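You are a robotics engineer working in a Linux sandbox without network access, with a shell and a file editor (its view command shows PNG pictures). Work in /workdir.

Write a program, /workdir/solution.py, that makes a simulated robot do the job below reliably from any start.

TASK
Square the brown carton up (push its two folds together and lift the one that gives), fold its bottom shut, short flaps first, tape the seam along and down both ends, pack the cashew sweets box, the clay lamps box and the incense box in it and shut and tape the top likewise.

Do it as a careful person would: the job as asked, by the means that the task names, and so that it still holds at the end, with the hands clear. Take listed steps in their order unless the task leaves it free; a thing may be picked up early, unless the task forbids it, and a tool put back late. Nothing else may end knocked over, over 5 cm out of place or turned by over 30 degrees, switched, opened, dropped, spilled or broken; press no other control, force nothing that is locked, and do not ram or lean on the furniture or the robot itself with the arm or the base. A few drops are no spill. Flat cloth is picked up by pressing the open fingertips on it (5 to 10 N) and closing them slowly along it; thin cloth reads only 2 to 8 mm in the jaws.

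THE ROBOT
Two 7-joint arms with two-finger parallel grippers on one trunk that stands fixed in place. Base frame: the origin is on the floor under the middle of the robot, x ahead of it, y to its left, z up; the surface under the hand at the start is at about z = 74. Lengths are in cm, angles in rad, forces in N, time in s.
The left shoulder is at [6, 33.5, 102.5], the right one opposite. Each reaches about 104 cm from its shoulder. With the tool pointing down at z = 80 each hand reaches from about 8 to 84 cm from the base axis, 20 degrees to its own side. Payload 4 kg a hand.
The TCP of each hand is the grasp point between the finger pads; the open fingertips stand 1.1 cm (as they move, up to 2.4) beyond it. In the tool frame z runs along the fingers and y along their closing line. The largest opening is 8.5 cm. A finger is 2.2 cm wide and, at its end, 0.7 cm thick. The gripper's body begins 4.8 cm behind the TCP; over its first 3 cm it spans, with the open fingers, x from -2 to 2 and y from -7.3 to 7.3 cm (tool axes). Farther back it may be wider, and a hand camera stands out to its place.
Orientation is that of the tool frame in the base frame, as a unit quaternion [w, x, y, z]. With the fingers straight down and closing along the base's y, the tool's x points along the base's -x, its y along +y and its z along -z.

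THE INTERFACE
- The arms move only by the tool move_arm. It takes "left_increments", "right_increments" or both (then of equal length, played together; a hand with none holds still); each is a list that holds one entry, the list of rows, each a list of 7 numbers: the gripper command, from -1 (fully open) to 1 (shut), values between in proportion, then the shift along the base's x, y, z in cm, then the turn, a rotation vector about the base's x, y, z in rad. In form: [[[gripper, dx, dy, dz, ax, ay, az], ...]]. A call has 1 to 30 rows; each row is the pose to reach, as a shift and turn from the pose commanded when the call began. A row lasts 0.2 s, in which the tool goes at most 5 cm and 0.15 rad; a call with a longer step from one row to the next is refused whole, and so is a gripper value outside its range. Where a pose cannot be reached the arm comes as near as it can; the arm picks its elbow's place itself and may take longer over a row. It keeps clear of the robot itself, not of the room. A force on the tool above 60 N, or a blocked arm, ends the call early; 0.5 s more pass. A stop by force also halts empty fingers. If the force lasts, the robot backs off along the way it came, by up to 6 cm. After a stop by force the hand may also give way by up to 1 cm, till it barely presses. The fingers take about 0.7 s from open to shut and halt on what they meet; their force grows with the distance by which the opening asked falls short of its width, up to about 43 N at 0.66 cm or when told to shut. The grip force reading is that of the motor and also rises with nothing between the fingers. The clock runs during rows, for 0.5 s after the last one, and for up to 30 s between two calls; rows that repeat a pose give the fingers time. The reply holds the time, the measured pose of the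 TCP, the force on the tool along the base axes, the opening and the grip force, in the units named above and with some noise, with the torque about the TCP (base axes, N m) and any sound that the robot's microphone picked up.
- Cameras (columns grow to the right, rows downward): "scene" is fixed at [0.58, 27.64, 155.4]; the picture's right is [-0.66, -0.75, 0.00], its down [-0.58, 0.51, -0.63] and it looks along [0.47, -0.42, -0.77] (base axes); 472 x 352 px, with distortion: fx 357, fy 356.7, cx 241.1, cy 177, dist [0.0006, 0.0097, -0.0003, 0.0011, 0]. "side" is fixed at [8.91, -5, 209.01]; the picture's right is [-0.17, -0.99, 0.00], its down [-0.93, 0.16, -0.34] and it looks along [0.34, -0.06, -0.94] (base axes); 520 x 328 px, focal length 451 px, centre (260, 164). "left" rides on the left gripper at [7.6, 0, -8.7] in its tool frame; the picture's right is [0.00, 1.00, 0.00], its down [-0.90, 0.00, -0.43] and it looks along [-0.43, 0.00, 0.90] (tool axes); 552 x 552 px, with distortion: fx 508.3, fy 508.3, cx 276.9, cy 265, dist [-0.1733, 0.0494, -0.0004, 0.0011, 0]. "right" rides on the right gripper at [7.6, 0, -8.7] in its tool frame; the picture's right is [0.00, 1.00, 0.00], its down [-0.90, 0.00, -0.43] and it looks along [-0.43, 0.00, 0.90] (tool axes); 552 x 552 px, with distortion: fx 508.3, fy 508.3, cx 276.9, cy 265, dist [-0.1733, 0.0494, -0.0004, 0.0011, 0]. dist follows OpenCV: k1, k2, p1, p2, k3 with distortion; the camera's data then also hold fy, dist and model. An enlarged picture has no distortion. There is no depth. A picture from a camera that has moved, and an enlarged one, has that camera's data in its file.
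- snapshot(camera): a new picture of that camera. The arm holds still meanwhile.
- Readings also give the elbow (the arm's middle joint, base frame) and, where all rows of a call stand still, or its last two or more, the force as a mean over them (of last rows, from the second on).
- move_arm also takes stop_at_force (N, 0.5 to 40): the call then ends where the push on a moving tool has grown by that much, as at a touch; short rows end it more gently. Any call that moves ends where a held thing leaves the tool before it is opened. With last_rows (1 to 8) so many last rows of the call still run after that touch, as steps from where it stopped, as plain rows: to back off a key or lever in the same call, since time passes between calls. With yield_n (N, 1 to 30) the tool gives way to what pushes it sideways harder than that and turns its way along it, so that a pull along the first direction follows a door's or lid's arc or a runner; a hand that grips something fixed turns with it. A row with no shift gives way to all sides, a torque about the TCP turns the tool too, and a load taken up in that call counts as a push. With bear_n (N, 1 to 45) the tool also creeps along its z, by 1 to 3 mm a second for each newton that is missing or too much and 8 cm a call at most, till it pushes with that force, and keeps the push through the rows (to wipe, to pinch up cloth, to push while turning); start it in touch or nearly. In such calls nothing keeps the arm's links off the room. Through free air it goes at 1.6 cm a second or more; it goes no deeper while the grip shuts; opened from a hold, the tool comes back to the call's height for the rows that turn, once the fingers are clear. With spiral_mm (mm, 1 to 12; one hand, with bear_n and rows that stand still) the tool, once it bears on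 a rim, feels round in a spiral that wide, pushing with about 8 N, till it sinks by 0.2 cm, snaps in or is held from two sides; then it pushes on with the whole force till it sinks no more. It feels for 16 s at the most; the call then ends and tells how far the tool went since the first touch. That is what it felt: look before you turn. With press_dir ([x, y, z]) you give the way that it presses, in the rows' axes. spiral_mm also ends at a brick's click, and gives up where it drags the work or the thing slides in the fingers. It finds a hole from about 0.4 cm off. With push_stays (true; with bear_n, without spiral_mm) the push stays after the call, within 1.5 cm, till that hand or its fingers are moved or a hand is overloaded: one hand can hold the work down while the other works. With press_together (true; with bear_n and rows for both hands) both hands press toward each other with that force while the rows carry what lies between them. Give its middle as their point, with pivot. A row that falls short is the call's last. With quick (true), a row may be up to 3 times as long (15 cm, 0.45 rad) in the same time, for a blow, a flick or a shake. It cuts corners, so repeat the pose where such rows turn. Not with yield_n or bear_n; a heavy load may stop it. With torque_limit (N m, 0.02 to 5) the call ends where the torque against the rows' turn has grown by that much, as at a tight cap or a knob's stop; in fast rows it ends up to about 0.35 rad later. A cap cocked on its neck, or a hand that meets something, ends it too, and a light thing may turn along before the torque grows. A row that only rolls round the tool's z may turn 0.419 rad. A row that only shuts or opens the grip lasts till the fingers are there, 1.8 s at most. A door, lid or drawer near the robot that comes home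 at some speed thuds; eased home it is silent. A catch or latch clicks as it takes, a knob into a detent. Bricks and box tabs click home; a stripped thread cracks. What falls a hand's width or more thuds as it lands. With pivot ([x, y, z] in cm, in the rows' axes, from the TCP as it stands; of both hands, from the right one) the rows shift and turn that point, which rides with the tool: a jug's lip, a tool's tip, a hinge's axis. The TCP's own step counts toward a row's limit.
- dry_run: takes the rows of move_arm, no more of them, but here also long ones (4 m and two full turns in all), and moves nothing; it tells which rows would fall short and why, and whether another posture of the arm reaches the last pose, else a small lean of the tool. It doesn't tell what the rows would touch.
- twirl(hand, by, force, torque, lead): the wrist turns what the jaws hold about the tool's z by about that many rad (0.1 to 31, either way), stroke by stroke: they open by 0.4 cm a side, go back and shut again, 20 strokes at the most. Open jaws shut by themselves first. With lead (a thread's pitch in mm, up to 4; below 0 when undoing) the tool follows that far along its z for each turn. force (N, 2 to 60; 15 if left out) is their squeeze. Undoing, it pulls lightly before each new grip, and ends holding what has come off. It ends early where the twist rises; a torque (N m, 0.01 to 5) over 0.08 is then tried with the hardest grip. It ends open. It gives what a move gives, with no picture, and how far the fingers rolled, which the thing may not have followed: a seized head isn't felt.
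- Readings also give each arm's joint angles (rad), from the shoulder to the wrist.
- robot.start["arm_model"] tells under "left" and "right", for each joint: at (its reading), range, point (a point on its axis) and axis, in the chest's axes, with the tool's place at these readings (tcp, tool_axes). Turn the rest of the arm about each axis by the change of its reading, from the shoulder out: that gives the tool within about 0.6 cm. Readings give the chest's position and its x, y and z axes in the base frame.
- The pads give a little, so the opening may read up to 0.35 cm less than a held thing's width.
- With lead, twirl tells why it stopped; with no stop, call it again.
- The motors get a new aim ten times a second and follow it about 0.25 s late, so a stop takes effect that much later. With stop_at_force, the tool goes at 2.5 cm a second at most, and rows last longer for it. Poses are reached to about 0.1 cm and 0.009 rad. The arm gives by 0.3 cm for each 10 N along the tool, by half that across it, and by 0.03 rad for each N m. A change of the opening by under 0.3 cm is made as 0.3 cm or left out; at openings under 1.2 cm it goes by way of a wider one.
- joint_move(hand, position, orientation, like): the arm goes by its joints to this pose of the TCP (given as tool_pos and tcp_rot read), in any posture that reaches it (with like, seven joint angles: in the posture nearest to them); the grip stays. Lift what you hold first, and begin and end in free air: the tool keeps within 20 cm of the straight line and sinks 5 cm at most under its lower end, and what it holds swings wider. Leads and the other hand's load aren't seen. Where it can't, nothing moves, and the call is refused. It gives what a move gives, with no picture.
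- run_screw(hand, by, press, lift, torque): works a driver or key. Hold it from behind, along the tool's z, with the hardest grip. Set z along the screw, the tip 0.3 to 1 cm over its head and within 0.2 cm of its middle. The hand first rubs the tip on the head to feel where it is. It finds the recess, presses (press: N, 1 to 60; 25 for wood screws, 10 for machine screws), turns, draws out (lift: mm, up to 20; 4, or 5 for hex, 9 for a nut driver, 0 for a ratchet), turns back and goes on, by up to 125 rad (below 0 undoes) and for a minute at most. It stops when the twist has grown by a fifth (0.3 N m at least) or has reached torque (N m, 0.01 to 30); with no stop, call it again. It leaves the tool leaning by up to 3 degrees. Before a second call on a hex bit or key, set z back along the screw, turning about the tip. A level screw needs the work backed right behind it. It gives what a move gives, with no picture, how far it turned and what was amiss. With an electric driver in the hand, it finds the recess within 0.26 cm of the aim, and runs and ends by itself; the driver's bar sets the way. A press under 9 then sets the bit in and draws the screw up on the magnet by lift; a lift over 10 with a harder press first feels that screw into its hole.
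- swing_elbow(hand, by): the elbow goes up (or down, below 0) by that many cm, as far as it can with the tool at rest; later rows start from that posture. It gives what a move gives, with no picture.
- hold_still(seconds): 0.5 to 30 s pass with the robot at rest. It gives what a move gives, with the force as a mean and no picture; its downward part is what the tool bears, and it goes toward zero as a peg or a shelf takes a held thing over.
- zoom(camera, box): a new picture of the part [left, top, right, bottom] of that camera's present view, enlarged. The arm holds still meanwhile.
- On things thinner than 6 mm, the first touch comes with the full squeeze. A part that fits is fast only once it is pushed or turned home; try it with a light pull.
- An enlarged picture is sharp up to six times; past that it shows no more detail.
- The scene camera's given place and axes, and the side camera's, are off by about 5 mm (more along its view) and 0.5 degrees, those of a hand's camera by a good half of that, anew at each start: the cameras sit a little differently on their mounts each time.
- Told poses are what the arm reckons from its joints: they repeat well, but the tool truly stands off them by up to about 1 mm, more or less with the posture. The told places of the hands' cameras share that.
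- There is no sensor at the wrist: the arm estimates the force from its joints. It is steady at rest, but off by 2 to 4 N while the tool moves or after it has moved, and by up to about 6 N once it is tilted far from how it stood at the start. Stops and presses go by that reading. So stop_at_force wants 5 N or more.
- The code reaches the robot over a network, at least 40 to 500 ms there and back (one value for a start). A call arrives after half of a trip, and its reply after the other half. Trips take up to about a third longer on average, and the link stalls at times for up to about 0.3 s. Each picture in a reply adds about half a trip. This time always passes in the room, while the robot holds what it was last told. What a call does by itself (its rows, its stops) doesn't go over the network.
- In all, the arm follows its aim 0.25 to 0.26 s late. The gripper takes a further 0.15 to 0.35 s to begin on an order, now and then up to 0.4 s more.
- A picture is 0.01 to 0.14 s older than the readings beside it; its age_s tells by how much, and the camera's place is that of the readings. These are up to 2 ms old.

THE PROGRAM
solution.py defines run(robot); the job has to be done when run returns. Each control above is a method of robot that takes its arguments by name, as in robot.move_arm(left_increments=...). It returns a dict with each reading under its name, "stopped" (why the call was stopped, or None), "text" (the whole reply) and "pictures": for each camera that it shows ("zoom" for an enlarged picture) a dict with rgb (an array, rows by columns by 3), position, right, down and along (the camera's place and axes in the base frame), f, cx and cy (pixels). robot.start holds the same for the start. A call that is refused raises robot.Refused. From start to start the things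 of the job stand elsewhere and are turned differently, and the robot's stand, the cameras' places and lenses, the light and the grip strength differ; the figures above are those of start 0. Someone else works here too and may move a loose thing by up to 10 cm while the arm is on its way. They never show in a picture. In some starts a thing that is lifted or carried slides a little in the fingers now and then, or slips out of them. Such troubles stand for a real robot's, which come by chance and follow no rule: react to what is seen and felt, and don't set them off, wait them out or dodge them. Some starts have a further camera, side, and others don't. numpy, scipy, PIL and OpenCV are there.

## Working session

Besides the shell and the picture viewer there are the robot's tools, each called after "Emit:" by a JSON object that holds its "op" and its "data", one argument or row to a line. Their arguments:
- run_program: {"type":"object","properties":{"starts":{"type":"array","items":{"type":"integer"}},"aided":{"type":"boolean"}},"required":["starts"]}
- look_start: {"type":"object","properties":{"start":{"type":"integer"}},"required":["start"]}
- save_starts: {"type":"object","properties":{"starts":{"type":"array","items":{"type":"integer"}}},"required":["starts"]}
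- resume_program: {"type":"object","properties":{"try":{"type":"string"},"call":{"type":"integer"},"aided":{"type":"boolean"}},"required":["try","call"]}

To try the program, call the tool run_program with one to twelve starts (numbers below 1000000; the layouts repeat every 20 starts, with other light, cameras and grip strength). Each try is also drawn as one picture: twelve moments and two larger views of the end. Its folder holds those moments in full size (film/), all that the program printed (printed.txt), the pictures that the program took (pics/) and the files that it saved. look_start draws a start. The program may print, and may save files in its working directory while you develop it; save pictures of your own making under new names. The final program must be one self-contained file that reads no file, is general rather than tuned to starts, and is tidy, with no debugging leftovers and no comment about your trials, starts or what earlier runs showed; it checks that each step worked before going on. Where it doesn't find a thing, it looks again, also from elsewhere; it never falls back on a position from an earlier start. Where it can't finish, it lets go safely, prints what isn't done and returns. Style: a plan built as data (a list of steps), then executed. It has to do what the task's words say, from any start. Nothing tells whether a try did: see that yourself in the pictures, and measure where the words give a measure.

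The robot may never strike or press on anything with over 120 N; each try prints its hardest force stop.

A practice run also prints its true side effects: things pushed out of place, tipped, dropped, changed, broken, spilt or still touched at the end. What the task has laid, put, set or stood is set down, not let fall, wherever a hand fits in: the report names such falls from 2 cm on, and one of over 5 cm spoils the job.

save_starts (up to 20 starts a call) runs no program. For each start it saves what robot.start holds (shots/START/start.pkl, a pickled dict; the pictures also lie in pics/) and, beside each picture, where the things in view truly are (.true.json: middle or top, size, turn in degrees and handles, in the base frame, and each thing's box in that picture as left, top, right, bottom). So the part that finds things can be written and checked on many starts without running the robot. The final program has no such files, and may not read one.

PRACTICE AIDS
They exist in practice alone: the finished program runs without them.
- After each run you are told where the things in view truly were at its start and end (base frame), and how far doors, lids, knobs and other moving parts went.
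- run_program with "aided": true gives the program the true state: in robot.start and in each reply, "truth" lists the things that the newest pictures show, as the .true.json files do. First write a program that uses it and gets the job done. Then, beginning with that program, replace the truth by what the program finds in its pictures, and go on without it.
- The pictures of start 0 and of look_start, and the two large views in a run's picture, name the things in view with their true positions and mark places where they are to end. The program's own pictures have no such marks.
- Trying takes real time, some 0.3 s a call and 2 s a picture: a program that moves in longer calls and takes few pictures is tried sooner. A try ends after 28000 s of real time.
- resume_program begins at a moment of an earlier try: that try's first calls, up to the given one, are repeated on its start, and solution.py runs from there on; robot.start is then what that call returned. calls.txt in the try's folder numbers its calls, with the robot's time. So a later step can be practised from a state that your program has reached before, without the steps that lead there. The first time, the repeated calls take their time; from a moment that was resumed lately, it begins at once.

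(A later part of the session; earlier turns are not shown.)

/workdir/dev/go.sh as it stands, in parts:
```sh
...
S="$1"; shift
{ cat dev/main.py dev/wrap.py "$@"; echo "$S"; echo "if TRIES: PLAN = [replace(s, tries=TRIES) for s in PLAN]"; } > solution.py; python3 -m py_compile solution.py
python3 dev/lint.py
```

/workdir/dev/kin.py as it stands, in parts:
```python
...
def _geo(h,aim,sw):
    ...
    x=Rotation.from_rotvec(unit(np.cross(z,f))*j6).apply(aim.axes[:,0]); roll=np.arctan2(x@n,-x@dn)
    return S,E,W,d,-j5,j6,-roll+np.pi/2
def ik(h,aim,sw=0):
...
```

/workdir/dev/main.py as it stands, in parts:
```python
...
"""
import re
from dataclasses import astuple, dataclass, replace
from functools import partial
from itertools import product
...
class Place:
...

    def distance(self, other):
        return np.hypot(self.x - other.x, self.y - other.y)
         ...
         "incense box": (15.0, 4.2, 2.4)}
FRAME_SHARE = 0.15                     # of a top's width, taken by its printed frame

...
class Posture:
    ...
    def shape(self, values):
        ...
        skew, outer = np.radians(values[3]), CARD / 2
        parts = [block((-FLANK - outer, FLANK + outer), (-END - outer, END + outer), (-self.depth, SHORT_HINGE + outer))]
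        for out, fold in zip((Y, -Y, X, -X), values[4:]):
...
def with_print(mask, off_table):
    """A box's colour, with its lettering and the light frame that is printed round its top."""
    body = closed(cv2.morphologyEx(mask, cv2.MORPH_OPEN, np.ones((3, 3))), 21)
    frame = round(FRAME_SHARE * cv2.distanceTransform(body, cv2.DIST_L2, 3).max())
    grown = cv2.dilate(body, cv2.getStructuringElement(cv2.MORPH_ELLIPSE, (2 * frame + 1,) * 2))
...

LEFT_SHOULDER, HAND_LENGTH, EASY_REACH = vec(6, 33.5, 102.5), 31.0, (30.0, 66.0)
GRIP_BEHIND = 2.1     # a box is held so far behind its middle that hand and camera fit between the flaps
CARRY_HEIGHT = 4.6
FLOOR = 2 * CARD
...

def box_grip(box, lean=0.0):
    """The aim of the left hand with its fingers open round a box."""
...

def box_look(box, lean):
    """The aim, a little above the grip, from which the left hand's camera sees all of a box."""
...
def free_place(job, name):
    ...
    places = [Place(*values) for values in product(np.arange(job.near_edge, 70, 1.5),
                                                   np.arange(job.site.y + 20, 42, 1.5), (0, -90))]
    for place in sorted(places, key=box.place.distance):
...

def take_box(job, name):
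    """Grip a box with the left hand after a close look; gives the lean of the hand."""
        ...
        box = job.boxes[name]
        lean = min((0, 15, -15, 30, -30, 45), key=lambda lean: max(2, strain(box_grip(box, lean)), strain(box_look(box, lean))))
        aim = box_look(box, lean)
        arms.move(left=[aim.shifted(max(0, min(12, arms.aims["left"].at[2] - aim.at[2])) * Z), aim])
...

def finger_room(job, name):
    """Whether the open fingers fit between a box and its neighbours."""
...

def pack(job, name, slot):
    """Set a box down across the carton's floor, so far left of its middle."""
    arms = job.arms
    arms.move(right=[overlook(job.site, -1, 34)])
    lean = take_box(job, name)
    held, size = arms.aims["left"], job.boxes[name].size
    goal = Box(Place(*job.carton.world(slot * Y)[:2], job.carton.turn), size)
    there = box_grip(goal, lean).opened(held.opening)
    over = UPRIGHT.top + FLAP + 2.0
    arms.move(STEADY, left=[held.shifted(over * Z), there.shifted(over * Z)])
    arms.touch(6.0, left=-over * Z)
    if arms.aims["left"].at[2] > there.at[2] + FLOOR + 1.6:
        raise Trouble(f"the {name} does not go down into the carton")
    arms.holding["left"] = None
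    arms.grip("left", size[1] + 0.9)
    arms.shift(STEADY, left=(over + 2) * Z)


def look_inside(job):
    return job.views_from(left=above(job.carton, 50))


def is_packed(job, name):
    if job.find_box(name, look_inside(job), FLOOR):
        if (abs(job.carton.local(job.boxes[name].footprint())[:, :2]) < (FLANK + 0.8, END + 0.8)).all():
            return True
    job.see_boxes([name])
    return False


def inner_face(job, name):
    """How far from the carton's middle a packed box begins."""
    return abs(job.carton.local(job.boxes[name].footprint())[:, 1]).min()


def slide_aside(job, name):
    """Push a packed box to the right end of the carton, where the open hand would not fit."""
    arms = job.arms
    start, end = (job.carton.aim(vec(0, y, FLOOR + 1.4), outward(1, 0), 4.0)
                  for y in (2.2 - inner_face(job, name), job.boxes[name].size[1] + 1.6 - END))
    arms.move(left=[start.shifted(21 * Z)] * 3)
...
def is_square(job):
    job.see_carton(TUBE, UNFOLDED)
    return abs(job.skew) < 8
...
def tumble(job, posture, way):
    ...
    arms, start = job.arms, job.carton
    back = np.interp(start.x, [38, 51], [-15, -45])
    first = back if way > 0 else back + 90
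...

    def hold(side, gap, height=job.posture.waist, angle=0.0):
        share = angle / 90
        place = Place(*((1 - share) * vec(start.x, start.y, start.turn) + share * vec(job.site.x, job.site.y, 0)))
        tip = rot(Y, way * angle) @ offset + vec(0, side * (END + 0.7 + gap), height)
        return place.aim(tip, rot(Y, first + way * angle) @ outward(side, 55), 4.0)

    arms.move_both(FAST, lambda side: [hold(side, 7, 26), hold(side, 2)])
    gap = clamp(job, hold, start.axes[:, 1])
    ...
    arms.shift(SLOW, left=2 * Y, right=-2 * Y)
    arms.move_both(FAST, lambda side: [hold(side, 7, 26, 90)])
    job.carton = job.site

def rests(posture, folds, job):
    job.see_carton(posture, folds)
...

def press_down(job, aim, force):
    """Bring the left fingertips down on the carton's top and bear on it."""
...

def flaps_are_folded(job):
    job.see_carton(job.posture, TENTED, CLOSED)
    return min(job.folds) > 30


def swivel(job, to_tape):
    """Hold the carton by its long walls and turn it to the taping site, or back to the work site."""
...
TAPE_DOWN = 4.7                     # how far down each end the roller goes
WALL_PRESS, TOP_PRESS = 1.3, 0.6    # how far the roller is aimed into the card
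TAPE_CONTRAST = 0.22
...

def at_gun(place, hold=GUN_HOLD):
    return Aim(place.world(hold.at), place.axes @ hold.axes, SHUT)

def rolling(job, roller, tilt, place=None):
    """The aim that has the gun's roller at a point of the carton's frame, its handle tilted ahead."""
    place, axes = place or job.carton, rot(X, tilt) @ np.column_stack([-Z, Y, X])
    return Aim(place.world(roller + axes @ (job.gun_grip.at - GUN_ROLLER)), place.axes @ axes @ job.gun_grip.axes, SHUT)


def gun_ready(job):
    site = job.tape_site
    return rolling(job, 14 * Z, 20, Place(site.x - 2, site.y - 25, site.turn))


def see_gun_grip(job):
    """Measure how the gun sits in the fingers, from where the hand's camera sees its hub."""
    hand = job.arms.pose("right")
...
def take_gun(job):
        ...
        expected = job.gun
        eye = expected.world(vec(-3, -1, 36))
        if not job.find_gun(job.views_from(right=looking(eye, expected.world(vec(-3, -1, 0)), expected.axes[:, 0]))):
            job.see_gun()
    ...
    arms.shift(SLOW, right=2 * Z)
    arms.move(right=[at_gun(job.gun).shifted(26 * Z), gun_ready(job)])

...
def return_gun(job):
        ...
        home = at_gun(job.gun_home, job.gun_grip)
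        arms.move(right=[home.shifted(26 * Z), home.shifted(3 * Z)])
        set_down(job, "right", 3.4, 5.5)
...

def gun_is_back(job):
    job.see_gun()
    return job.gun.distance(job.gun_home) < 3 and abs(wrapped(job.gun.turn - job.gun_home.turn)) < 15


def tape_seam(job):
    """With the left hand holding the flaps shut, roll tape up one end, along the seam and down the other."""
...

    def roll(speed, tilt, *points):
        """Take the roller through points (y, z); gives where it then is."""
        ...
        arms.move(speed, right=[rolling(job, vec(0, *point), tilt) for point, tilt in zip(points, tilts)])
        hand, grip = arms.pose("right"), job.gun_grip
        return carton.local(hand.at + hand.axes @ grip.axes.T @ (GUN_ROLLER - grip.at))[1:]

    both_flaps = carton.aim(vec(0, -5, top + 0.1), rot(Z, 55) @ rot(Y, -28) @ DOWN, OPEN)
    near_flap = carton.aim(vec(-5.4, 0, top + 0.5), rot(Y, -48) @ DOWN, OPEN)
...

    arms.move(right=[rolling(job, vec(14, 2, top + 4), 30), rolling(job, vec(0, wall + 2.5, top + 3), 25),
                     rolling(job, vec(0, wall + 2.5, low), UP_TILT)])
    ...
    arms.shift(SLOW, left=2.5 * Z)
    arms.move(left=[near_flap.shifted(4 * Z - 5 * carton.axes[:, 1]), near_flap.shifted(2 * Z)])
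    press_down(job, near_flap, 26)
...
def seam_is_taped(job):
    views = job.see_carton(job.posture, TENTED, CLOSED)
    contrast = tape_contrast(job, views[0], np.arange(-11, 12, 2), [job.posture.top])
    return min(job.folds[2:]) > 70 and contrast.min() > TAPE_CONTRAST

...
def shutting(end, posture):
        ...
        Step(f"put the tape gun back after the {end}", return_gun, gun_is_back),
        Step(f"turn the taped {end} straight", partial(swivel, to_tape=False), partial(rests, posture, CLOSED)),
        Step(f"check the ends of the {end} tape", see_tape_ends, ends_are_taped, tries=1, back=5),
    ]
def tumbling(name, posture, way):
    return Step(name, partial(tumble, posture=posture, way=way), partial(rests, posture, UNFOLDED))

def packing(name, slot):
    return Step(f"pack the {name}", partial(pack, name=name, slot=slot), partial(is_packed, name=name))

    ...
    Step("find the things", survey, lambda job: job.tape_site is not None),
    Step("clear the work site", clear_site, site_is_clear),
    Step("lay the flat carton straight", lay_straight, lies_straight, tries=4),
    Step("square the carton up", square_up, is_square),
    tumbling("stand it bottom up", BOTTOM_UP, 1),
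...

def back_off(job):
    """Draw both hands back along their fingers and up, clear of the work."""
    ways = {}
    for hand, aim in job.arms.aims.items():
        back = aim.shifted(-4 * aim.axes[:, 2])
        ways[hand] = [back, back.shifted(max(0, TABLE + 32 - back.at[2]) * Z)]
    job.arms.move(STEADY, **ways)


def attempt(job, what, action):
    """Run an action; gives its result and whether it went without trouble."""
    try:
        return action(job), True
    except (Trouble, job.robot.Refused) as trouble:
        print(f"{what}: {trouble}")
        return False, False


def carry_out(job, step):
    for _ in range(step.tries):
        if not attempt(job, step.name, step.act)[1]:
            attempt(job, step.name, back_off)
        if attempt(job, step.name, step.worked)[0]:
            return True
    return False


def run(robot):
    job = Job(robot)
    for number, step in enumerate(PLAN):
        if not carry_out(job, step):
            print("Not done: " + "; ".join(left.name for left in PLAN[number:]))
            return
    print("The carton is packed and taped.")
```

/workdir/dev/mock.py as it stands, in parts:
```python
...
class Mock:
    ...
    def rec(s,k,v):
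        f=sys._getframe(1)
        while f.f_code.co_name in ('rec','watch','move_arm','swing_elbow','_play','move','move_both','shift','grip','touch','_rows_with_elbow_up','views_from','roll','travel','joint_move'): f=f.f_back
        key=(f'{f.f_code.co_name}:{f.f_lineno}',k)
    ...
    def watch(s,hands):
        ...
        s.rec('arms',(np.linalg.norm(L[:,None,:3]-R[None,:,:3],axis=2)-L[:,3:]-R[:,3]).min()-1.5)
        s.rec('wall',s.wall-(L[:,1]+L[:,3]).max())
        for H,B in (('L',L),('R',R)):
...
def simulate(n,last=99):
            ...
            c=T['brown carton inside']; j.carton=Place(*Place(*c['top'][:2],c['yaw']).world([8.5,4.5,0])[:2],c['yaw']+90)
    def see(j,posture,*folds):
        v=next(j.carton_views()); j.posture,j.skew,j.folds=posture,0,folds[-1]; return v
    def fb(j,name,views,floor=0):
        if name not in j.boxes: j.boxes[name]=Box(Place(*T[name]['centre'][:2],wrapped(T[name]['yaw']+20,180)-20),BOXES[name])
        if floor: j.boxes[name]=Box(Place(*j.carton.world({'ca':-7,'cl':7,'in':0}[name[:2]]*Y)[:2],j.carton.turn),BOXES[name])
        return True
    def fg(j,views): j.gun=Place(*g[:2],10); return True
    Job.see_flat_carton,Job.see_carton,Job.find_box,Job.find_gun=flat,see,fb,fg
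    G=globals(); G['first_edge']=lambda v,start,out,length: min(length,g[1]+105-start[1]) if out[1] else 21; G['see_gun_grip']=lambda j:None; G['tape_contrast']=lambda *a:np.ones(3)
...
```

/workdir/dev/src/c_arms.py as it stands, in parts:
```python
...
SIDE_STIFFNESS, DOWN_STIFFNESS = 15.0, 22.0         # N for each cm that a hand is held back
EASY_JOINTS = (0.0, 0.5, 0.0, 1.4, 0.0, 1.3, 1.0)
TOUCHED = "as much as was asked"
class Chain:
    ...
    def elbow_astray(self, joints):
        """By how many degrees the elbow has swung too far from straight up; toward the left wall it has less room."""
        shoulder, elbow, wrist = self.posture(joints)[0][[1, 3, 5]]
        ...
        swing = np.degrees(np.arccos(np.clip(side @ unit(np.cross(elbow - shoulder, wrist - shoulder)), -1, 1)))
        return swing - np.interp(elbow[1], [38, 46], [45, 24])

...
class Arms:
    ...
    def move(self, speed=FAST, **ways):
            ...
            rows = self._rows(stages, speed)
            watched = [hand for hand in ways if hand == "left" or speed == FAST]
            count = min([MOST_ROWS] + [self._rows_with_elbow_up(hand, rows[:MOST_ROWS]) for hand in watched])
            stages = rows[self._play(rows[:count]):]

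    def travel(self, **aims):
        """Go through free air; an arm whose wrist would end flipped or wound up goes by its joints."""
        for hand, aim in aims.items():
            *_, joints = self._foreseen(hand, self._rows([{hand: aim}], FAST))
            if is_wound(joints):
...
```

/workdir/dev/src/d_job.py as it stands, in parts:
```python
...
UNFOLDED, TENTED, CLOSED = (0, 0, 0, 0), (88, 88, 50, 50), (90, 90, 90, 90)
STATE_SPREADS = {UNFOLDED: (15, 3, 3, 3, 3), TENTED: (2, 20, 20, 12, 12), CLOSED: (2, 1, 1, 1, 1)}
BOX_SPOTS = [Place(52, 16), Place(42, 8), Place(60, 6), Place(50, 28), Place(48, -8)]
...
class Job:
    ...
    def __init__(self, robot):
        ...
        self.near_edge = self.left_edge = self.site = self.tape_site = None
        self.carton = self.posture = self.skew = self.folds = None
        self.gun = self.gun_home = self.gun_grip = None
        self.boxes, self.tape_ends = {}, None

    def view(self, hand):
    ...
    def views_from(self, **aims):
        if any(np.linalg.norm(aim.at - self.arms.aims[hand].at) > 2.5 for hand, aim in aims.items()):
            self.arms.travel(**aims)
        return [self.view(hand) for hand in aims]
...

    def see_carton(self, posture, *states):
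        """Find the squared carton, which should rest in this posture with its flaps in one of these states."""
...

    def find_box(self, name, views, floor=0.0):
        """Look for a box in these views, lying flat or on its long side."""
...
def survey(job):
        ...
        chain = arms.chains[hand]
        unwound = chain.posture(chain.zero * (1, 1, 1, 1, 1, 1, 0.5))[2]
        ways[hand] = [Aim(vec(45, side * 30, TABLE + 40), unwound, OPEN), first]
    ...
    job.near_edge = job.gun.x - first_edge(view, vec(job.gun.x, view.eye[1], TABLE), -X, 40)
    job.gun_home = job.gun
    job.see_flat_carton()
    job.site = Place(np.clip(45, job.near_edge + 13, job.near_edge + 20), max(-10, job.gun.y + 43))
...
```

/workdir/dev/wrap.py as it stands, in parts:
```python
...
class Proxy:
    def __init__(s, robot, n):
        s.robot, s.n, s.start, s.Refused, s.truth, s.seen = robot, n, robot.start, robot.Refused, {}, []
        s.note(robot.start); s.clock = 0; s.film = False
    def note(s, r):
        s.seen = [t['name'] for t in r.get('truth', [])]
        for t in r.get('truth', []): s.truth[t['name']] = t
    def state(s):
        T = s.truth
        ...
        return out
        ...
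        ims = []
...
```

```bash
cd /workdir; sed -i 's/-roll+np.pi\/2/roll/' dev/kin.py; cat > /tmp/a.py <<'E'
exec(open('/workdir/dev/kin.py').read())
class J: gun_grip=GUN_HOLD
SITES=[Place(37,-22,-60),Place(40,-17.6,-60),Place(44,-17.6,-60),Place(49,-22,-60)]
wall=13.6
def rng(a): a=np.array(a); return f'{a.min(0)} {a.max(0)}'
print('near_flap')
for az in (0,-20,-35):
  for lean in (40,48):
    A=[];G=[]
    for c in SITES:
      for top in (10.45,18.8):
        a=c.aim(vec(-6.2,0,top+.5),rot(Z,az)@rot(Y,-lean)@DOWN,6.5); A.append(ik('left',a))
        G+=[gap(balls('left',a),balls('right',rolling(J,vec(0,y,top+1.2),t,c))) for y,t in((3.5,10),(-3,30),(-12,52))]
    print(az,lean,rng(A),round(min(G),1))
print('both')
for az in (55,40,25):
  for lean in (28,38,48):
    A=[];G=[]
    for c in SITES:
      for top in (10.45,18.8):
        a=c.aim(vec(0,-5,top+.1),rot(Z,az)@rot(Y,-lean)@DOWN,8.5); A.append(ik('left',a))
        G+=[gap(balls('left',a),balls('right',rolling(J,vec(0,y,top+z),t,c))) for y,z,t in((16,-4.7,10),(13,-4.7,10),(13,1,10),(3.5,1,10))]
    print(az,lean,rng(A),np.reshape(G,(-1,4)).min(0))
print('right')
for p,t in (((14,2,4),30),((0,16,3),25),((0,16,3),10),((0,16,-4.7),10),((0,13,1),10),((0,3.5,1),10),((0,-3,1),30),((0,-13,1),52),((0,-13,-4.7),52),((0,-13,-4.7),36),((0,-17,0),40)):
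    print(p,t,rng([ik('right',rolling(J,vec(*p)+top*Z,t,c)) for c in SITES for top in (10.45,18.8)]))
print('ready')
for dx,dy,turn,t,z in ((-2,-25,-60,20,14),(0,-27,-80,20,12),(0,-27,-100,10,12),(6,-27,-90,10,10)):
    print(dx,dy,turn,t,rng([ik('right',rolling(J,z*Z,t,Place(c.x+dx,c.y+dy,turn))) for c in SITES]))
E
python3 /tmp/a.py
```

```text
near_flap
0 40 [35.14  0.34 -3.07  0.04 -2.97] [46.27  0.65  2.88  0.28  3.09] 5.6
0 48 [31.37  0.35 -3.1   0.22 -3.09] [42.23  0.68  2.97  0.6   3.13] 7.2
-20 40 [37.82  0.38  0.97  0.35 -2.38] [49.38  0.7   1.95  0.54 -1.48] 5.3
-20 48 [34.79  0.41  1.43  0.43 -2.81] [46.12  0.73  2.32  0.62 -1.98] 6.7
-35 40 [41.81  0.46  0.89  0.52 -2.21] [53.4   0.77  1.43  0.8  -1.64] 5.1
-35 48 [39.71  0.49  1.16  0.65 -2.54] [51.04  0.8   1.75  0.81 -1.94] 6.2
both
55 28 [55.34  0.67 -0.64  0.82  1.28] [64.28  0.93 -0.49  1.09  1.63] [-0.82 -0.46 -0.4   1.4 ]
55 38 [53.39  0.68 -0.93  0.81  1.53] [61.49  0.93 -0.74  1.06  1.95] [0.08 0.13 0.07 0.6 ]
55 48 [52.03  0.71 -1.19  0.88  1.81] [59.14  0.95 -0.98  1.09  2.23] [0.08 0.52 0.38 0.41]
40 28 [51.98  0.6  -0.68  0.62  1.02] [61.26  0.86 -0.44  0.89  1.43] [3.06 3.46 3.53 4.68]
40 38 [48.76  0.59 -1.12  0.57  1.35] [57.31  0.84 -0.77  0.81  1.92] [4.84 5.07 5.04 5.59]
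40 48 [46.22  0.61 -1.54  0.63  1.8 ] [53.83  0.86 -1.16  0.83  2.35] [5.9  6.17 6.1  6.42]
25 28 [49.36  0.55 -0.66  0.44  0.67] [59.06  0.81 -0.33  0.72  1.17] [6.76 7.24 7.35 4.74]
25 38 [45.04  0.52 -1.42  0.34  1.06] [54.2   0.79 -0.7   0.56  1.94] [9.08 9.29 9.61 5.56]
25 48 [41.41  0.53 -2.06  0.4   1.82] [49.79  0.8  -1.43  0.57  2.57] [10.33 10.89 11.09  7.09]
right
(14, 2, 4) 30 [50.91  0.36 -0.79  1.67 -0.43] [63.68  0.65 -0.65  1.96 -0.05]
(0, 16, 3) 25 [50.28  0.34 -0.87  1.4  -0.78] [64.72  0.67 -0.83  1.72 -0.43]
(0, 16, 3) 10 [58.99  0.54 -0.91  1.61 -1.42] [73.47  1.05 -0.73  2.14 -0.85]
(0, 16, -4.7) 10 [56.03  0.57 -0.77  1.47 -1.09] [70.2   0.95 -0.73  1.87 -0.71]
(0, 13, 1) 10 [55.85  0.48 -0.79  1.55 -1.14] [70.3   0.84 -0.72  1.95 -0.76]
(0, 3.5, 1) 10 [49.11  0.3  -0.73  1.52 -0.91] [63.53  0.63 -0.66  1.86 -0.61]
(0, -3, 1) 30 [36.57  0.05 -0.79  1.44 -0.26] [49.77  0.38 -0.65  1.77  0.08]
(0, -13, 1) 52 [28.4   0.1  -0.61  1.49  0.58] [39.01  0.44 -0.28  1.88  0.93]
(0, -13, -4.7) 52 [26.74  0.25 -0.6   1.26  0.7 ] [36.53  0.59 -0.28  1.66  1.  ]
(0, -13, -4.7) 36 [28.67  0.06 -0.63  1.35  0.22] [40.76  0.42 -0.39  1.73  0.58]
(0, -17, 0) 40 [30.15  0.   -0.55  1.54  0.33] [41.59  0.34 -0.25  1.93  0.7 ]
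ready
-2 -25 -60 20 [54.17  0.47 -0.52  1.89 -0.24] [62.8   0.69 -0.38  2.01 -0.01]
0 -27 -80 20 [50.11  0.41 -0.64  1.69 -0.37] [58.41  0.61 -0.52  1.77 -0.15]
0 -27 -100 10 [48.58  0.35 -0.7   1.54 -0.75] [56.79  0.55 -0.61  1.64 -0.54]
6 -27 -90 10 [54.31  0.53 -0.68  1.61 -0.77] [63.25  0.75 -0.6   1.73 -0.55]
```

```bash
cd /workdir; python3 - <<'E'
import sys; sys.path.insert(0,'/workdir/dev')
from ed import *
sub('c','(0.0, 0.5, 0.0, 1.4, 0.0, 1.3, 1.0)','(0.0, 0.5, 0.0, 1.4, 0.0, 1.3, 0.0)')
sub('c','''too far from straight up; toward the left wall it has less room."""''','''too far from straight up; on the right it has more room."""''')
sub('c','np.interp(elbow[1], [38, 46], [45, 24])','np.interp(elbow[1], [-50, -35], [65, 26])')
sub('c','''            watched = [hand for hand in ways if hand == "left" or speed == FAST]
            count = min([MOST_ROWS] + [self._rows_with_elbow_up(hand, rows[:MOST_ROWS]) for hand in watched])
''','''            count = min(self._rows_with_elbow_up(hand, rows[:MOST_ROWS]) for hand in ways)
''')
sub('f','''    def hold(side, gap, height=job.posture.waist, angle=0.0):
        share = angle / 90
''','''    def hold(side, gap, height=job.posture.waist, angle=0.0, pitch=None):
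        share, pitch = angle / 90, pitch or first + way * angle
''')
sub('f','rot(Y, first + way * angle) @ outward','rot(Y, pitch) @ outward')
sub('f','[hold(side, 7, 26), hold(side, 2)]','[hold(side, 6, 26, 0, 10), hold(side, 2)]')
sub('f','[hold(side, 7, 26, 90)]','[hold(side, 6, 26, 90, 10)]')
sub('f','[38, 51], [-15, -45]','[38, 51], [-15, -50]')
sub('g','rolling(job, 14 * Z, 20, Place(site.x - 2, site.y - 25, site.turn))','rolling(job, 12 * Z, 15, Place(site.x + 2, site.y - 27, -90))')
between('g','    both_flaps = carton.aim','    arms.move(right=[rolling(job, vec(14','''    def astride(height, turn):
        return carton.aim(vec(0, -5, top + height), rot(Z, turn) @ rot(Y, -30) @ DOWN, OPEN)

    near_flap = carton.aim(vec(-6.3, 0, top + 0.3), rot(Z, -28) @ rot(Y, -46) @ DOWN, 6.5)
    arms.move(left=[astride(12, 65), astride(6.5, 65)])
    press_down(job, astride(0.1, 40), 26)

''')
sub('g','''        eye = expected.world(vec(-3, -1, 36))
        if not job.find_gun(job.views_from(right=looking(eye, expected.world(vec(-3, -1, 0)), expected.axes[:, 0]))):''','''        if not job.find_gun(job.views_from(right=gun_look(expected))):''')
sub('g','''def rolling(job''','''def gun_look(place):
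    return above(Place(*place.world(vec(3, -1, 0))[:2], place.turn), 38)


def rolling(job''')
sub('g','''    arms.move(right=[at_gun(job.gun).shifted(26 * Z), gun_ready(job)])''','''    arms.move(right=[at_gun(job.gun).shifted(12 * Z), gun_look(job.gun).opened(SHUT)])
    arms.travel(right=gun_ready(job))''')
sub('g','''arms.move(right=[home.shifted(26 * Z), home.shifted(3 * Z)])''','''arms.move(right=[gun_look(job.gun_home).opened(SHUT), home.shifted(12 * Z), home.shifted(3 * Z)])''')
sub('d','''        unwound = chain.posture(chain.zero * (1, 1, 1, 1, 1, 1, 0.5))[2]''','''        unwound = chain.posture(chain.zero * (1, 1, 1, 1, 1, 1, 0.5))[2]''')
M='/workdir/dev/mock.py'
sub(M,"{'ca':-7,'cl':7,'in':0}","{'ca':-8.5,'cl':4.6,'in':-1.8}")
sub(M,"        s.rec('wall',","        s.rec('Rlow',R[4,2]-95); s.rec('wall',")
E
dev/go.sh "" >/dev/null; time python3 dev/mock.py 2>&1 | tail -60
```

```text
<genexpr>:462 Rj7-0.10@2x1 Lj135-0.34@3x1 Rflip-0.20@4x1 Lj7-0.10@17x3
carton_views:620 LJM-1.00@0x18
see_boxes:661 LJM-1.00@2x2
take_box:762 Lj135-0.28@3x1 Lflip-0.89@3x1 Lj7-0.71@3x1 Lfar-0.03@15x1
set_down:786 Rj7-0.17@4x5
clear_site:805 Lj135-0.29@2x1 Lnear-0.04@3x1
tumble:991 Rj6-0.06@19x3
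tumble:994 Rj6-0.06@14x3
press_down:1010 Ltrunk-0.01@19x1
fold_flaps:1046 arms-0.04@15x20
take_gun:1149 Rj7-0.38@12x10 Rnear-0.02@12x1
take_gun:1150 Rj7-0.19@3x7
take_gun:1159 RJM-1.00@4x1
return_gun:1172 Rj7-0.47@12x12 Rnear-0.02@12x1
tape_seam:1200 arms-0.14@14x2
tape_seam:1203 Rj6-0.02@19x4 arms-0.28@19x1
tape_seam:1212 Lflip-0.48@12x16
tape_seam:1225 Lflip-0.29@1x16
tape_seam:1226 Lflip-0.10@4x2
real	0m43.224s
user	1m18.513s
sys	0m0.149s
```

```bash
cd /workdir; python3 - <<'E'
import sys; sys.path.insert(0,'/workdir/dev')
from ed import *
sub('g','''    arms.move(left=[near_flap.shifted(4 * Z - 5 * carton.axes[:, 1]), near_flap.shifted(2 * Z)])''','''    arms.move(left=[carton.aim(vec(-5, -9, top + 4), rot(Y, -12) @ DOWN, 6.5),
                    near_flap.shifted(carton.axes @ vec(-2, -5, 4)), near_flap.shifted(2 * Z)])''')
sub('e','''        lean = min((0, 15, -15, 30, -30, 45), key=lambda lean: max(2, strain(box_grip(box, lean)), strain(box_look(box, lean))))
''','''        lean = min(LEANS, key=lambda lean: max(2, strain(box_grip(box, lean)), strain(box_look(box, lean))))
''')
sub('e','''CARRY_HEIGHT =''','''LEANS = (0, 15, -15, 30, -30, 45)
CARRY_HEIGHT =''')
sub('e','(30.0, 66.0)','(33.5, 66.0)')
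M='/workdir/dev/mock.py'
sub(M,"'travel',","'travel','<genexpr>',")
E
dev/go.sh "" >/dev/null; time python3 dev/mock.py 2>&1 | tail -60
```

```text
12 617s sw14 cl>65,40,-90 FAIL1
carton_views:620 LJM-1.00@0x14
see_boxes:661 LJM-1.00@2x1
survey:695 Rj7-0.10@2x1 Lj7-0.10@17x3
take_box:763 Lfar-0.03@15x1
set_down:787 Rj7-0.17@4x5
clear_site:806 Lj135-0.29@2x1
tumble:992 Rj6-0.06@19x3
tumble:995 Rj6-0.06@14x3
press_down:1011 Lflip-0.06@14x3 Ltrunk-0.01@19x1
fold_flaps:1047 arms-0.04@15x20
take_gun:1150 Rj7-0.38@12x10 Rnear-0.02@12x1
take_gun:1151 Rj7-0.19@3x7
take_gun:1158 Rflip-0.20@4x1
take_gun:1160 RJM-1.00@4x1
return_gun:1173 Rj7-0.47@12x12 Rnear-0.02@12x1
tape_seam:1201 arms-0.14@14x2
tape_seam:1204 Rj6-0.02@19x4 arms-0.28@19x1
tape_seam:1213 Lflip-0.10@12x11
tape_seam:1227 Lflip-0.11@12x14
real	0m44.288s
user	1m20.094s
sys	0m0.153s
```

```bash
cd /workdir; python3 - <<'E'
import sys; sys.path.insert(0,'/workdir/dev')
from ed import *
# ---- base
sub('a','''    def distance(self, other):''','''    def holding(self, hold):
        """The aim that has a thing at this place, given the hand's pose in the thing's frame."""
        return Aim(self.world(hold.at), self.axes @ hold.axes, hold.opening)

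    def distance(self, other):''')
sub('a','''        parts = [block((-FLANK - outer, FLANK + outer), (-END - outer, END + outer), (-self.depth, SHORT_HINGE + outer))]''','''        flank, end = FLANK + outer, END + outer
        parts = [block((-flank, flank), (-end, end), (-self.depth, SHORT_HINGE + outer))]''')
# ---- vision
between('b','    body = closed(cv2.morph','    frame = round','''    body = closed(cv2.morphologyEx(mask, cv2.MORPH_OPEN, np.ones((3, 3))), 15)
    for contour in cv2.findContours(body, cv2.RETR_EXTERNAL, cv2.CHAIN_APPROX_SIMPLE)[0]:
        cv2.fillConvexPoly(body, cv2.convexHull(contour), 1)
''')
sub('a','FRAME_SHARE = 0.15 ','FRAME_SHARE = 0.14 ')
# ---- job
sub('d','''        self.carton = self.posture = self.skew = self.folds = None
        self.gun = self.gun_home = self.gun_grip = None
        self.boxes, self.tape_ends = {}, None
''','''        self.carton = self.posture = self.flaps = self.skew = self.folds = None
        self.gun = self.gun_home = self.tape_ends = None
        self.boxes, self.holds, self.tape_passes = {}, {}, Counter()
''')
sub('a','import re\n','import re\nfrom collections import Counter\n')
between('d','    def see_carton(','    def find_box','''    def find_carton(self, views, states):
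        """Look for the squared carton in these views, in one of these states of its posture and flaps."""
        fits = {}
        for posture, flaps in states:
            spots = [(self.carton.x, self.carton.y)]
            spots += [blob[:2] for blob in views[0].blobs("carton", 1.3 * posture.waist, 200, 1)]
            guesses = [(*spot, self.carton.turn, 0, *flaps) for spot in spots]
            fits[posture, flaps] = best_fit(views, "carton", posture.shape, guesses, PLACE_SPREAD + FLAP_SPREADS[flaps])
        state = max(fits, key=lambda state: fits[state][1])
        values, match = fits[state]
        if match > 0.6:
            self.carton, self.skew, self.folds = Place(*values[:3]), values[3], values[4:]
            self.posture, self.flaps = state
        return match > 0.6

    def see_carton(self, *states):
        """Find the squared carton in its last state or one of these; gives the views that show it."""
        for views in self.carton_views():
            if self.find_carton(views, {*states, (self.posture, self.flaps)} - {(None, None)}):
                return views
        raise Trouble("the carton does not rest as it should")

    def see_hold(self, hand, name, parts, hold):
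        """Measure how a thing sits in the fingers, starting from how it should; tells whether it is there."""
        pose = self.arms.pose(hand)

        def slid(values):
            return Aim(hold.at + values[:3], rot(Y, values[3]) @ hold.axes, hold.opening)

        def shape(values):
            return [pose.at + (part - slid(values).at) @ slid(values).axes @ pose.axes.T for part in parts]

        views = [self.view(hand)]
        for spread in ((0.2, 0.3, 0.2, 6), (1.5, 0.3, 1.0, 12)):
            values, match = best_fit(views, name, shape, [(0, 0, 0, pitch) for pitch in (0, -12, 12)], spread)
            if match > 0.7:
                self.holds[hand] = slid(values * (1, 0, 1, 1))
                return True
        return False

''')
sub('d','STATE_SPREADS','FLAP_SPREADS')
sub('d','''    job.gun_home = job.gun
''','')
# ---- boxes
between('e','def box_grip','def box_look','''def box_hold(size, lean=0.0):
    """The left hand in a box's frame, with its fingers open round it."""
    _, width, height = size
    axes, tip = rot(Y, -lean) @ DOWN, vec(-GRIP_BEHIND, 0, max(1.0, height - 2.3))
    return Aim(tip - finger_length(width + 1.8) * axes[:, 2], axes, width + 1.8)


def box_grip(box, lean=0.0):
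    return box.place.holding(box_hold(box.size, lean))


''')
sub('e','np.arange(job.site.y + 20, 42, 1.5)','np.arange(job.site.y + 20, job.left_edge, 1.5)')
between('e','def take_box','def finger_room','''def look_closely(job, name):
    """Bring the left hand above a box and see just where it lies; gives the lean that reaches it."""
    arms = job.arms
    for _ in range(4):
        box = job.boxes[name]
        lean = min(LEANS, key=lambda lean: max(2, strain(box_grip(box, lean)), strain(box_look(box, lean))))
        aim = box_look(box, lean)
        arms.move(left=[aim.shifted(np.clip(arms.aims["left"].at[2] - aim.at[2], 0, 12) * Z), aim])
        if not job.find_box(name, [job.view("left")]):
            job.see_boxes([name])
        elif job.boxes[name].place.distance(box.place) < 2 and abs(job.boxes[name].place.turn - box.place.turn) < 20:
            return lean
    raise Trouble(f"the {name} is not where it was seen")


def see_held_box(job, name, hold):
    return job.see_hold("left", name, [box_block(job.boxes[name].size)], hold)


def take_box(job, name):
    arms = job.arms
    lean = look_closely(job, name)
    box = job.boxes[name]
    grip, hold = box_grip(box, lean), box_hold(box.size, lean).opened(box.size[1] - 0.5)
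    arms.move(left=[grip.shifted(6 * Z), grip.shifted(3.5 * Z)])
    if arms.touch(left=-3.5 * Z) and arms.aims["left"].at[2] > grip.at[2] + 0.8:
        raise Trouble(f"the fingers met something above the {name}")
    if not see_held_box(job, name, hold) or np.linalg.norm(job.holds["left"].at - hold.at) > 1.0:
        raise Trouble(f"the {name} is not between the fingers")
    arms.grip("left", hold.opening)
    if arms.pose("left").opening < hold.opening + 0.08:
        arms.grip("left", grip.opening)
        raise Trouble(f"the fingers missed the {name}")
    arms.holding["left"], job.holds["left"] = name, hold


def set_down(job, hand, drop, opening):
    """Lower what a hand holds till it stands, and let go of it."""
    arms = job.arms
    arms.touch(6.0, **{hand: -drop * Z})
    arms.holding[hand] = None
    arms.grip(hand, opening)


def put_box(job, place):
    """Carry the held box level to a place on the table and leave it there."""
    arms, name = job.arms, job.arms.holding["left"]
    here, there = arms.aims["left"], place.holding(job.holds["left"])
    level = max(here.at[2], there.at[2] + CARRY_HEIGHT)
    arms.move(STEADY, left=[aim.shifted((level - aim.at[2]) * Z) for aim in (here, there)] + [there.shifted(3 * Z)])
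    set_down(job, "left", 3.4, there.opening + 2.3)
    job.boxes[name] = replace(job.boxes[name], place=place)
    arms.shift(FAST, left=8 * Z)


def park_right_hand(job):
    job.arms.travel(right=overlook(job.site, -1, 34))


def clear_site(job):
    """Move the boxes that are in the way, or hard to get at, to free places on the left."""
    park_right_hand(job)
    for _ in BOXES:
        goals = {name: free_place(job, name) for name, box in job.boxes.items() if not is_handy(job, name, box)}
        names = [name for name in goals if goals[name]]
        if names:
            name = max(names, key=lambda name: (finger_room(job, name), job.boxes[name].place.y))
            take_box(job, name)
            put_box(job, goals[name])


''')
between('e','def pack(job','def inner_face','''def pack(job, name, slot):
    """Set a box down across the carton's floor, so far left of its middle."""
    arms, over = job.arms, UPRIGHT.top + FLAP + 2.5
    park_right_hand(job)
    take_box(job, name)
    if abs(lean_of(job.holds["left"])) > 1:
        put_box(job, free_place(job, name) or job.boxes[name].place)
        take_box(job, name)
    goal = Place(*job.carton.world(slot * Y)[:2], job.carton.turn)
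    hold = job.holds["left"]
    arms.move(STEADY, left=[arms.aims["left"].shifted(over * Z), goal.holding(hold).shifted(over * Z)])
    if not see_held_box(job, name, hold) or abs(lean_of(job.holds["left"])) > 12:
        raise Trouble(f"the {name} has turned in the fingers")
    there = goal.holding(replace(job.holds["left"], axes=hold.axes))
    arms.move(SLOW, left=[there.shifted((over - 1) * Z)])
    arms.touch(6.0, left=(1 - over) * Z)
    if arms.aims["left"].at[2] > there.at[2] + FLOOR + 1.6:
        raise Trouble(f"the {name} does not go down into the carton")
    arms.holding["left"] = None
    arms.grip("left", hold.opening + 1.4)
    arms.shift(STEADY, left=over * Z)
    job.boxes[name] = replace(job.boxes[name], place=goal)


def lean_of(hold):
    return np.degrees(np.arcsin(hold.axes[0, 2]))


def is_packed(job, name):
    views = job.views_from(left=above(job.carton, 50))
    if not job.find_carton(views, [(UPRIGHT, UNFOLDED)]):
        job.see_carton()
    if job.find_box(name, views, FLOOR):
        if (abs(job.carton.local(job.boxes[name].footprint())[:, :2]) < (FLANK + 0.8, END + 0.8)).all():
            return True
    job.see_boxes([name])
    return False


''')
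sub('c','''        for hand, aim in aims.items():
            *_, joints''','''        if all(np.linalg.norm(aim.at - self.aims[hand].at) < 2.5 for hand, aim in aims.items()):
            return
        for hand, aim in aims.items():
            *_, joints''')
sub('c','"""Go through free air; an arm','"""Go near these aims through free air; an arm')
sub('d','''        if any(np.linalg.norm(aim.at - self.arms.aims[hand].at) > 2.5 for hand, aim in aims.items()):
            self.arms.travel(**aims)''','''        self.arms.travel(**aims)''')
# ---- carton
sub('f','job.see_carton(TUBE, UNFOLDED)','job.see_carton((TUBE, UNFOLDED))')
between('f','def rests(','def press_down','''def rests(job, state):
    job.see_carton(state)
    return (job.posture, job.flaps) == state and job.carton.distance(job.site) < 6 and abs(job.carton.turn) < 12


''')
between('f','def flaps_are_folded','def swivel','''def flaps_are_folded(job):
    job.see_carton((job.posture, TENTED))
    return min(job.folds) > 30


''')
# ---- tape
between('g','def at_gun','def gun_look','')
between('g','def rolling(job','def gun_ready','''def rolling(job, roller, tilt, place=None):
    """The aim that has the gun's roller at a point of the carton's frame, its handle tilted ahead."""
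    hold, axes = job.holds["right"], rot(X, tilt) @ np.column_stack([-Z, Y, X])
    return (place or job.carton).holding(Aim(roller + axes @ (hold.at - GUN_ROLLER), axes @ hold.axes, SHUT))


''')
between('g','def see_gun_grip','def tape_seam','''def see_held_gun(job):
    return job.see_hold("right", "tape gun", [GUN_HUB], job.holds["right"])


def grasp_gun(job):
    arms = job.arms
    for _ in range(4):
        expected = job.gun
        if not job.find_gun(job.views_from(right=gun_look(expected))):
            job.see_gun()
        elif job.gun.distance(expected) < 2:
            break
    else:
        raise Trouble("the tape gun is not where it was seen")
    grip, job.holds["right"] = job.gun.holding(GUN_HOLD).opened(5.5), GUN_HOLD
    arms.move(right=[grip.shifted(12 * Z), grip.shifted(5.5 * Z)])
    if arms.touch(8.0, right=-5.5 * Z) and arms.aims["right"].at[2] > grip.at[2] + 0.5:
        raise Trouble("the fingers met something above the tape gun's handle")
    arms.grip("right", SHUT)
    if abs(arms.pose("right").opening - HANDLE_WIDTH) > 0.6 or not see_held_gun(job) or not sits_well(job):
        arms.grip("right", grip.opening)
        raise Trouble("the tape gun's handle is not between the fingers")
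    arms.holding["right"], job.gun_home = "tape gun", job.gun_home or job.gun
    arms.shift(SLOW, right=2 * Z)
    arms.move(right=[aim.opened(SHUT) for aim in (grip.shifted(12 * Z), gun_look(job.gun))])


def sits_well(job):
    hold = job.holds["right"]
    return abs(lean_of(hold) - lean_of(GUN_HOLD)) < 9 and np.linalg.norm(hold.at - GUN_HOLD.at) < 1.5


def take_gun(job):
    if job.arms.holding["right"] and not holds_gun(job):
        return_gun(job)
    if not job.arms.holding["right"]:
        grasp_gun(job)
    job.arms.travel(right=gun_ready(job))


def holds_gun(job):
    return bool(job.arms.holding["right"]) and see_held_gun(job) and sits_well(job)


def return_gun(job):
    arms = job.arms
    if not arms.holding["right"]:
        grasp_gun(job)
    arms.travel(right=gun_look(job.gun_home).opened(SHUT))
    see_held_gun(job)
    home = job.gun_home.holding(job.holds["right"])
    arms.move(right=[home.shifted(12 * Z), home.shifted(3 * Z)])
    set_down(job, "right", 3.6, 5.5)
    job.gun = job.gun_home
    arms.move(right=[home.opened(5.5).shifted(12 * Z), gun_look(job.gun)])


def gun_is_back(job):
    if not job.find_gun(job.views_from(right=gun_look(job.gun_home))):
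        job.see_gun()
    if job.gun.distance(job.gun_home) < 3 and abs(wrapped(job.gun.turn - job.gun_home.turn)) < 15:
        job.gun_home = None
    return job.gun_home is None


''')
sub('g','''def gun_is_back(job):
''','''def gun_is_back(job):
    if job.arms.holding["right"]:
        return False
''')
sub('g','''    job.see_carton(job.posture, TENTED, CLOSED)
    carton, top''','''    job.see_carton()
    harder = 1.25 ** job.tape_passes[job.posture]
    wall_press, top_press = harder * WALL_PRESS, harder * TOP_PRESS
    job.tape_passes[job.posture] += 1
    carton, top''')
s=open(P('g')).read(); i=s.index('    def roll(speed'); s=s[:i]+s[i:].replace('WALL_PRESS','wall_press').replace('TOP_PRESS','top_press'); open(P('g'),'w').write(s)
sub('g','''        hand, grip = arms.pose("right"), job.gun_grip
        return carton.local(hand.at + hand.axes @ grip.axes.T @ (GUN_ROLLER - grip.at))[1:]''','''        hand, hold = arms.pose("right"), job.holds["right"]
        return carton.local(hand.at + hand.axes @ hold.axes.T @ (GUN_ROLLER - hold.at))[1:]''')
sub('g','''    see_gun_grip(job)
''','''    if not holds_gun(job):
        raise Trouble("the tape gun has turned in the fingers")
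''')
sub('g','''    views = job.see_carton(job.posture, TENTED, CLOSED)
    contrast = tape_contrast(job, views[0], np.arange(-11, 12, 2), [job.posture.top])
    return min(job.folds[2:]) > 70 and contrast.min() > TAPE_CONTRAST''','''    views = job.see_carton((job.posture, CLOSED))
    contrast = tape_contrast(job, views[0], np.arange(-11, 12, 2), [job.posture.top])
    return min(job.folds[2:]) > 65 and contrast.min() > TAPE_CONTRAST''')
# ---- plan
sub('h','''partial(swivel, to_tape=False), partial(rests, posture, CLOSED)),''','''partial(swivel, to_tape=False),
             partial(rests, state=(posture, CLOSED))),''')
sub('h','partial(rests, posture, UNFOLDED)','partial(rests, state=(posture, UNFOLDED))')
sub('h','clear_site, site_is_clear)','clear_site, site_is_clear, tries=6)')
sub('h','square_up, is_square)','square_up, is_square, tries=1, back=1)')
sub('h','partial(is_packed, name=name))','partial(is_packed, name=name), tries=5)')
between('h','def back_off','','''def back_off(job):
    """Draw both hands up, clear of the work, and put a held box back where it lay."""
    arms = job.arms
    arms.move(STEADY, **{hand: [aim.shifted(max(0, TABLE + (44 if arms.holding[hand] == "tape gun" else 30)
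                                                - aim.at[2]) * Z)] for hand, aim in arms.aims.items()})
    if arms.holding["left"]:
        put_box(job, job.boxes[arms.holding["left"]].place)


def attempt(job, step, action):
    """Run an action; gives its result and whether it went without trouble."""
    try:
        return action(job), True
    except (Trouble, job.robot.Refused) as trouble:
        print(f"{step.name}: {trouble}")
        return False, False


def carry_out(job, step):
    for _ in range(step.tries):
        if not attempt(job, step, step.act)[1]:
            attempt(job, step, back_off)
        if attempt(job, step, step.worked)[0]:
            return True
    return False


def give_up(job, steps):
    if job.arms.holding["right"]:
        attempt(job, steps[0], return_gun)
    attempt(job, steps[0], back_off)
    print("Not done: " + "; ".join(step.name for step in steps))


def run(robot):
    job, number, setbacks = Job(robot), 0, Counter()
    while number < len(PLAN):
        step = PLAN[number]
        if carry_out(job, step):
            number += 1
        elif step.back and setbacks[number] < MOST_SETBACKS:
            setbacks[number] += 1
            number -= step.back
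        else:
            return give_up(job, PLAN[number:])
    return print("The carton is packed and taped.")
''')
sub('h','''    return print("The''','''    print("The''')
sub('h','''            return give_up(job, PLAN[number:])''','''            give_up(job, PLAN[number:])
            return''')
sub('h','PLAN = [','MOST_SETBACKS = 2\nPLAN = [')
# ---- wrapper
W='/workdir/dev/wrap.py'
sub(W,'''    for number, step in enumerate(PLAN):
        if number < first: continue
        if number > LAST: break
''','''    number, setbacks = first - 1, Counter()
    while True:
        number += 1
        if number > min(LAST, len(PLAN) - 1): break
        step = PLAN[number]
''')
sub(W,'''        if not ok:
            robot.shot()
''','''        if not ok and step.back and setbacks[number] < MOST_SETBACKS and not TRIES:
            print(f'SETBACK at step {number}'); setbacks[number] += 1; number -= step.back + 1; continue
        if not ok:
            robot.shot()
''')
sub(W,'''    job = Job(robot)
''','''    job = robot.job = Job(robot)
''')
sub(W,'''        s.note(robot.start); s.clock''','''        s.job = None; s.rel = {}; s.note(robot.start); s.clock''')
sub(W,'''        for t in r.get('truth', []): s.truth[t['name']] = t
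''','''        for t in r.get('truth', []):
            n = t['name']; old = s.truth.get(n); s.truth[n] = t
            if s.job and (n in BOXES or 'gun' in n) and 'left_tool_pos' in r:
                h = [h for h in SIDES if s.job.arms.holding[h] and s.job.arms.holding[h] in n]
                if h:
                    R = Rotation.from_quat(np.roll(r[h[0] + '_tcp_rot'], -1)).as_matrix()
                    rel = (np.array(t['centre']) - r[h[0] + '_tool_pos']) @ R
                    if n not in s.rel or np.linalg.norm(rel - s.rel[n]) > 0.35: LOG('   HELD', _ab(n), _v(rel), t.get('tilt')); s.rel[n] = rel
                else:
                    if n not in s.rel and old and np.linalg.norm(np.subtract(t['centre'], old['centre'])) > 0.5: LOG('   MOVED', _ab(n), _v(old['centre']), _v(t['centre']), t['yaw'], t.get('tilt'))
                    s.rel.pop(n, None)
''')
sub(W,"""    if values is not None and name in ('carton', 'tape gun') or match < 0.55:""","""    if values is not None and (name in ('carton', 'tape gun') or len(values) == 4) or match < 0.55:""")
sub(W,"""{_ab(name)}.jpg'""","""{_ab(name)}{100*match:.0f}.jpg'""")
sub(W,"""_watch('see_carton', lambda j, T, r, *a: f'""","""_watch('see_hold', lambda j, T, r, h, *a: f'{r} {_v(j.holds[h].at)} {lean_of(j.holds[h]):.1f}')
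_watch('find_carton', lambda j, T, r, *a: f'{r} """)
M='/workdir/dev/mock.py'
between(M,"    def see(j,posture","    def fb(","""    def see(j,views,states):
        new=[s for s in states if s!=(j.posture,j.flaps)]
        if new: j.posture,j.flaps=new[0]
        j.skew,j.folds=0,j.flaps; return True
    def sh(j,hand,name,parts,hold): j.holds[hand]=hold; return True
    Job.see_hold=sh
""")
sub(M,"Job.see_carton,Job.find_box","Job.find_carton,Job.find_box")
E
dev/go.sh ""; time python3 dev/mock.py 2>&1 | tail -60
```

```text
multiprocessing.pool.RemoteTraceback: 
"""
Traceback (most recent call last):
  File "/workdir/dev/mock.py", line 102, in simulate
    step.act(job); job.tape_laid=True
    ~~~~~~~~^^^^^
  File "<string>", line 891, in pack
Trouble: the incense box has turned in the fingers
"""

The above exception was the direct cause of the following exception:

Traceback (most recent call last):
  File "/workdir/dev/mock.py", line 110, in <module>
    for n,(st,notes) in zip(S,Pool(2).map(simulate,S)):
                              ~~~~~~~~~~~^^^^^^^^^^^^
Trouble: the incense box has turned in the fingers
real	0m34.243s
user	1m6.793s
sys	0m0.158s
```

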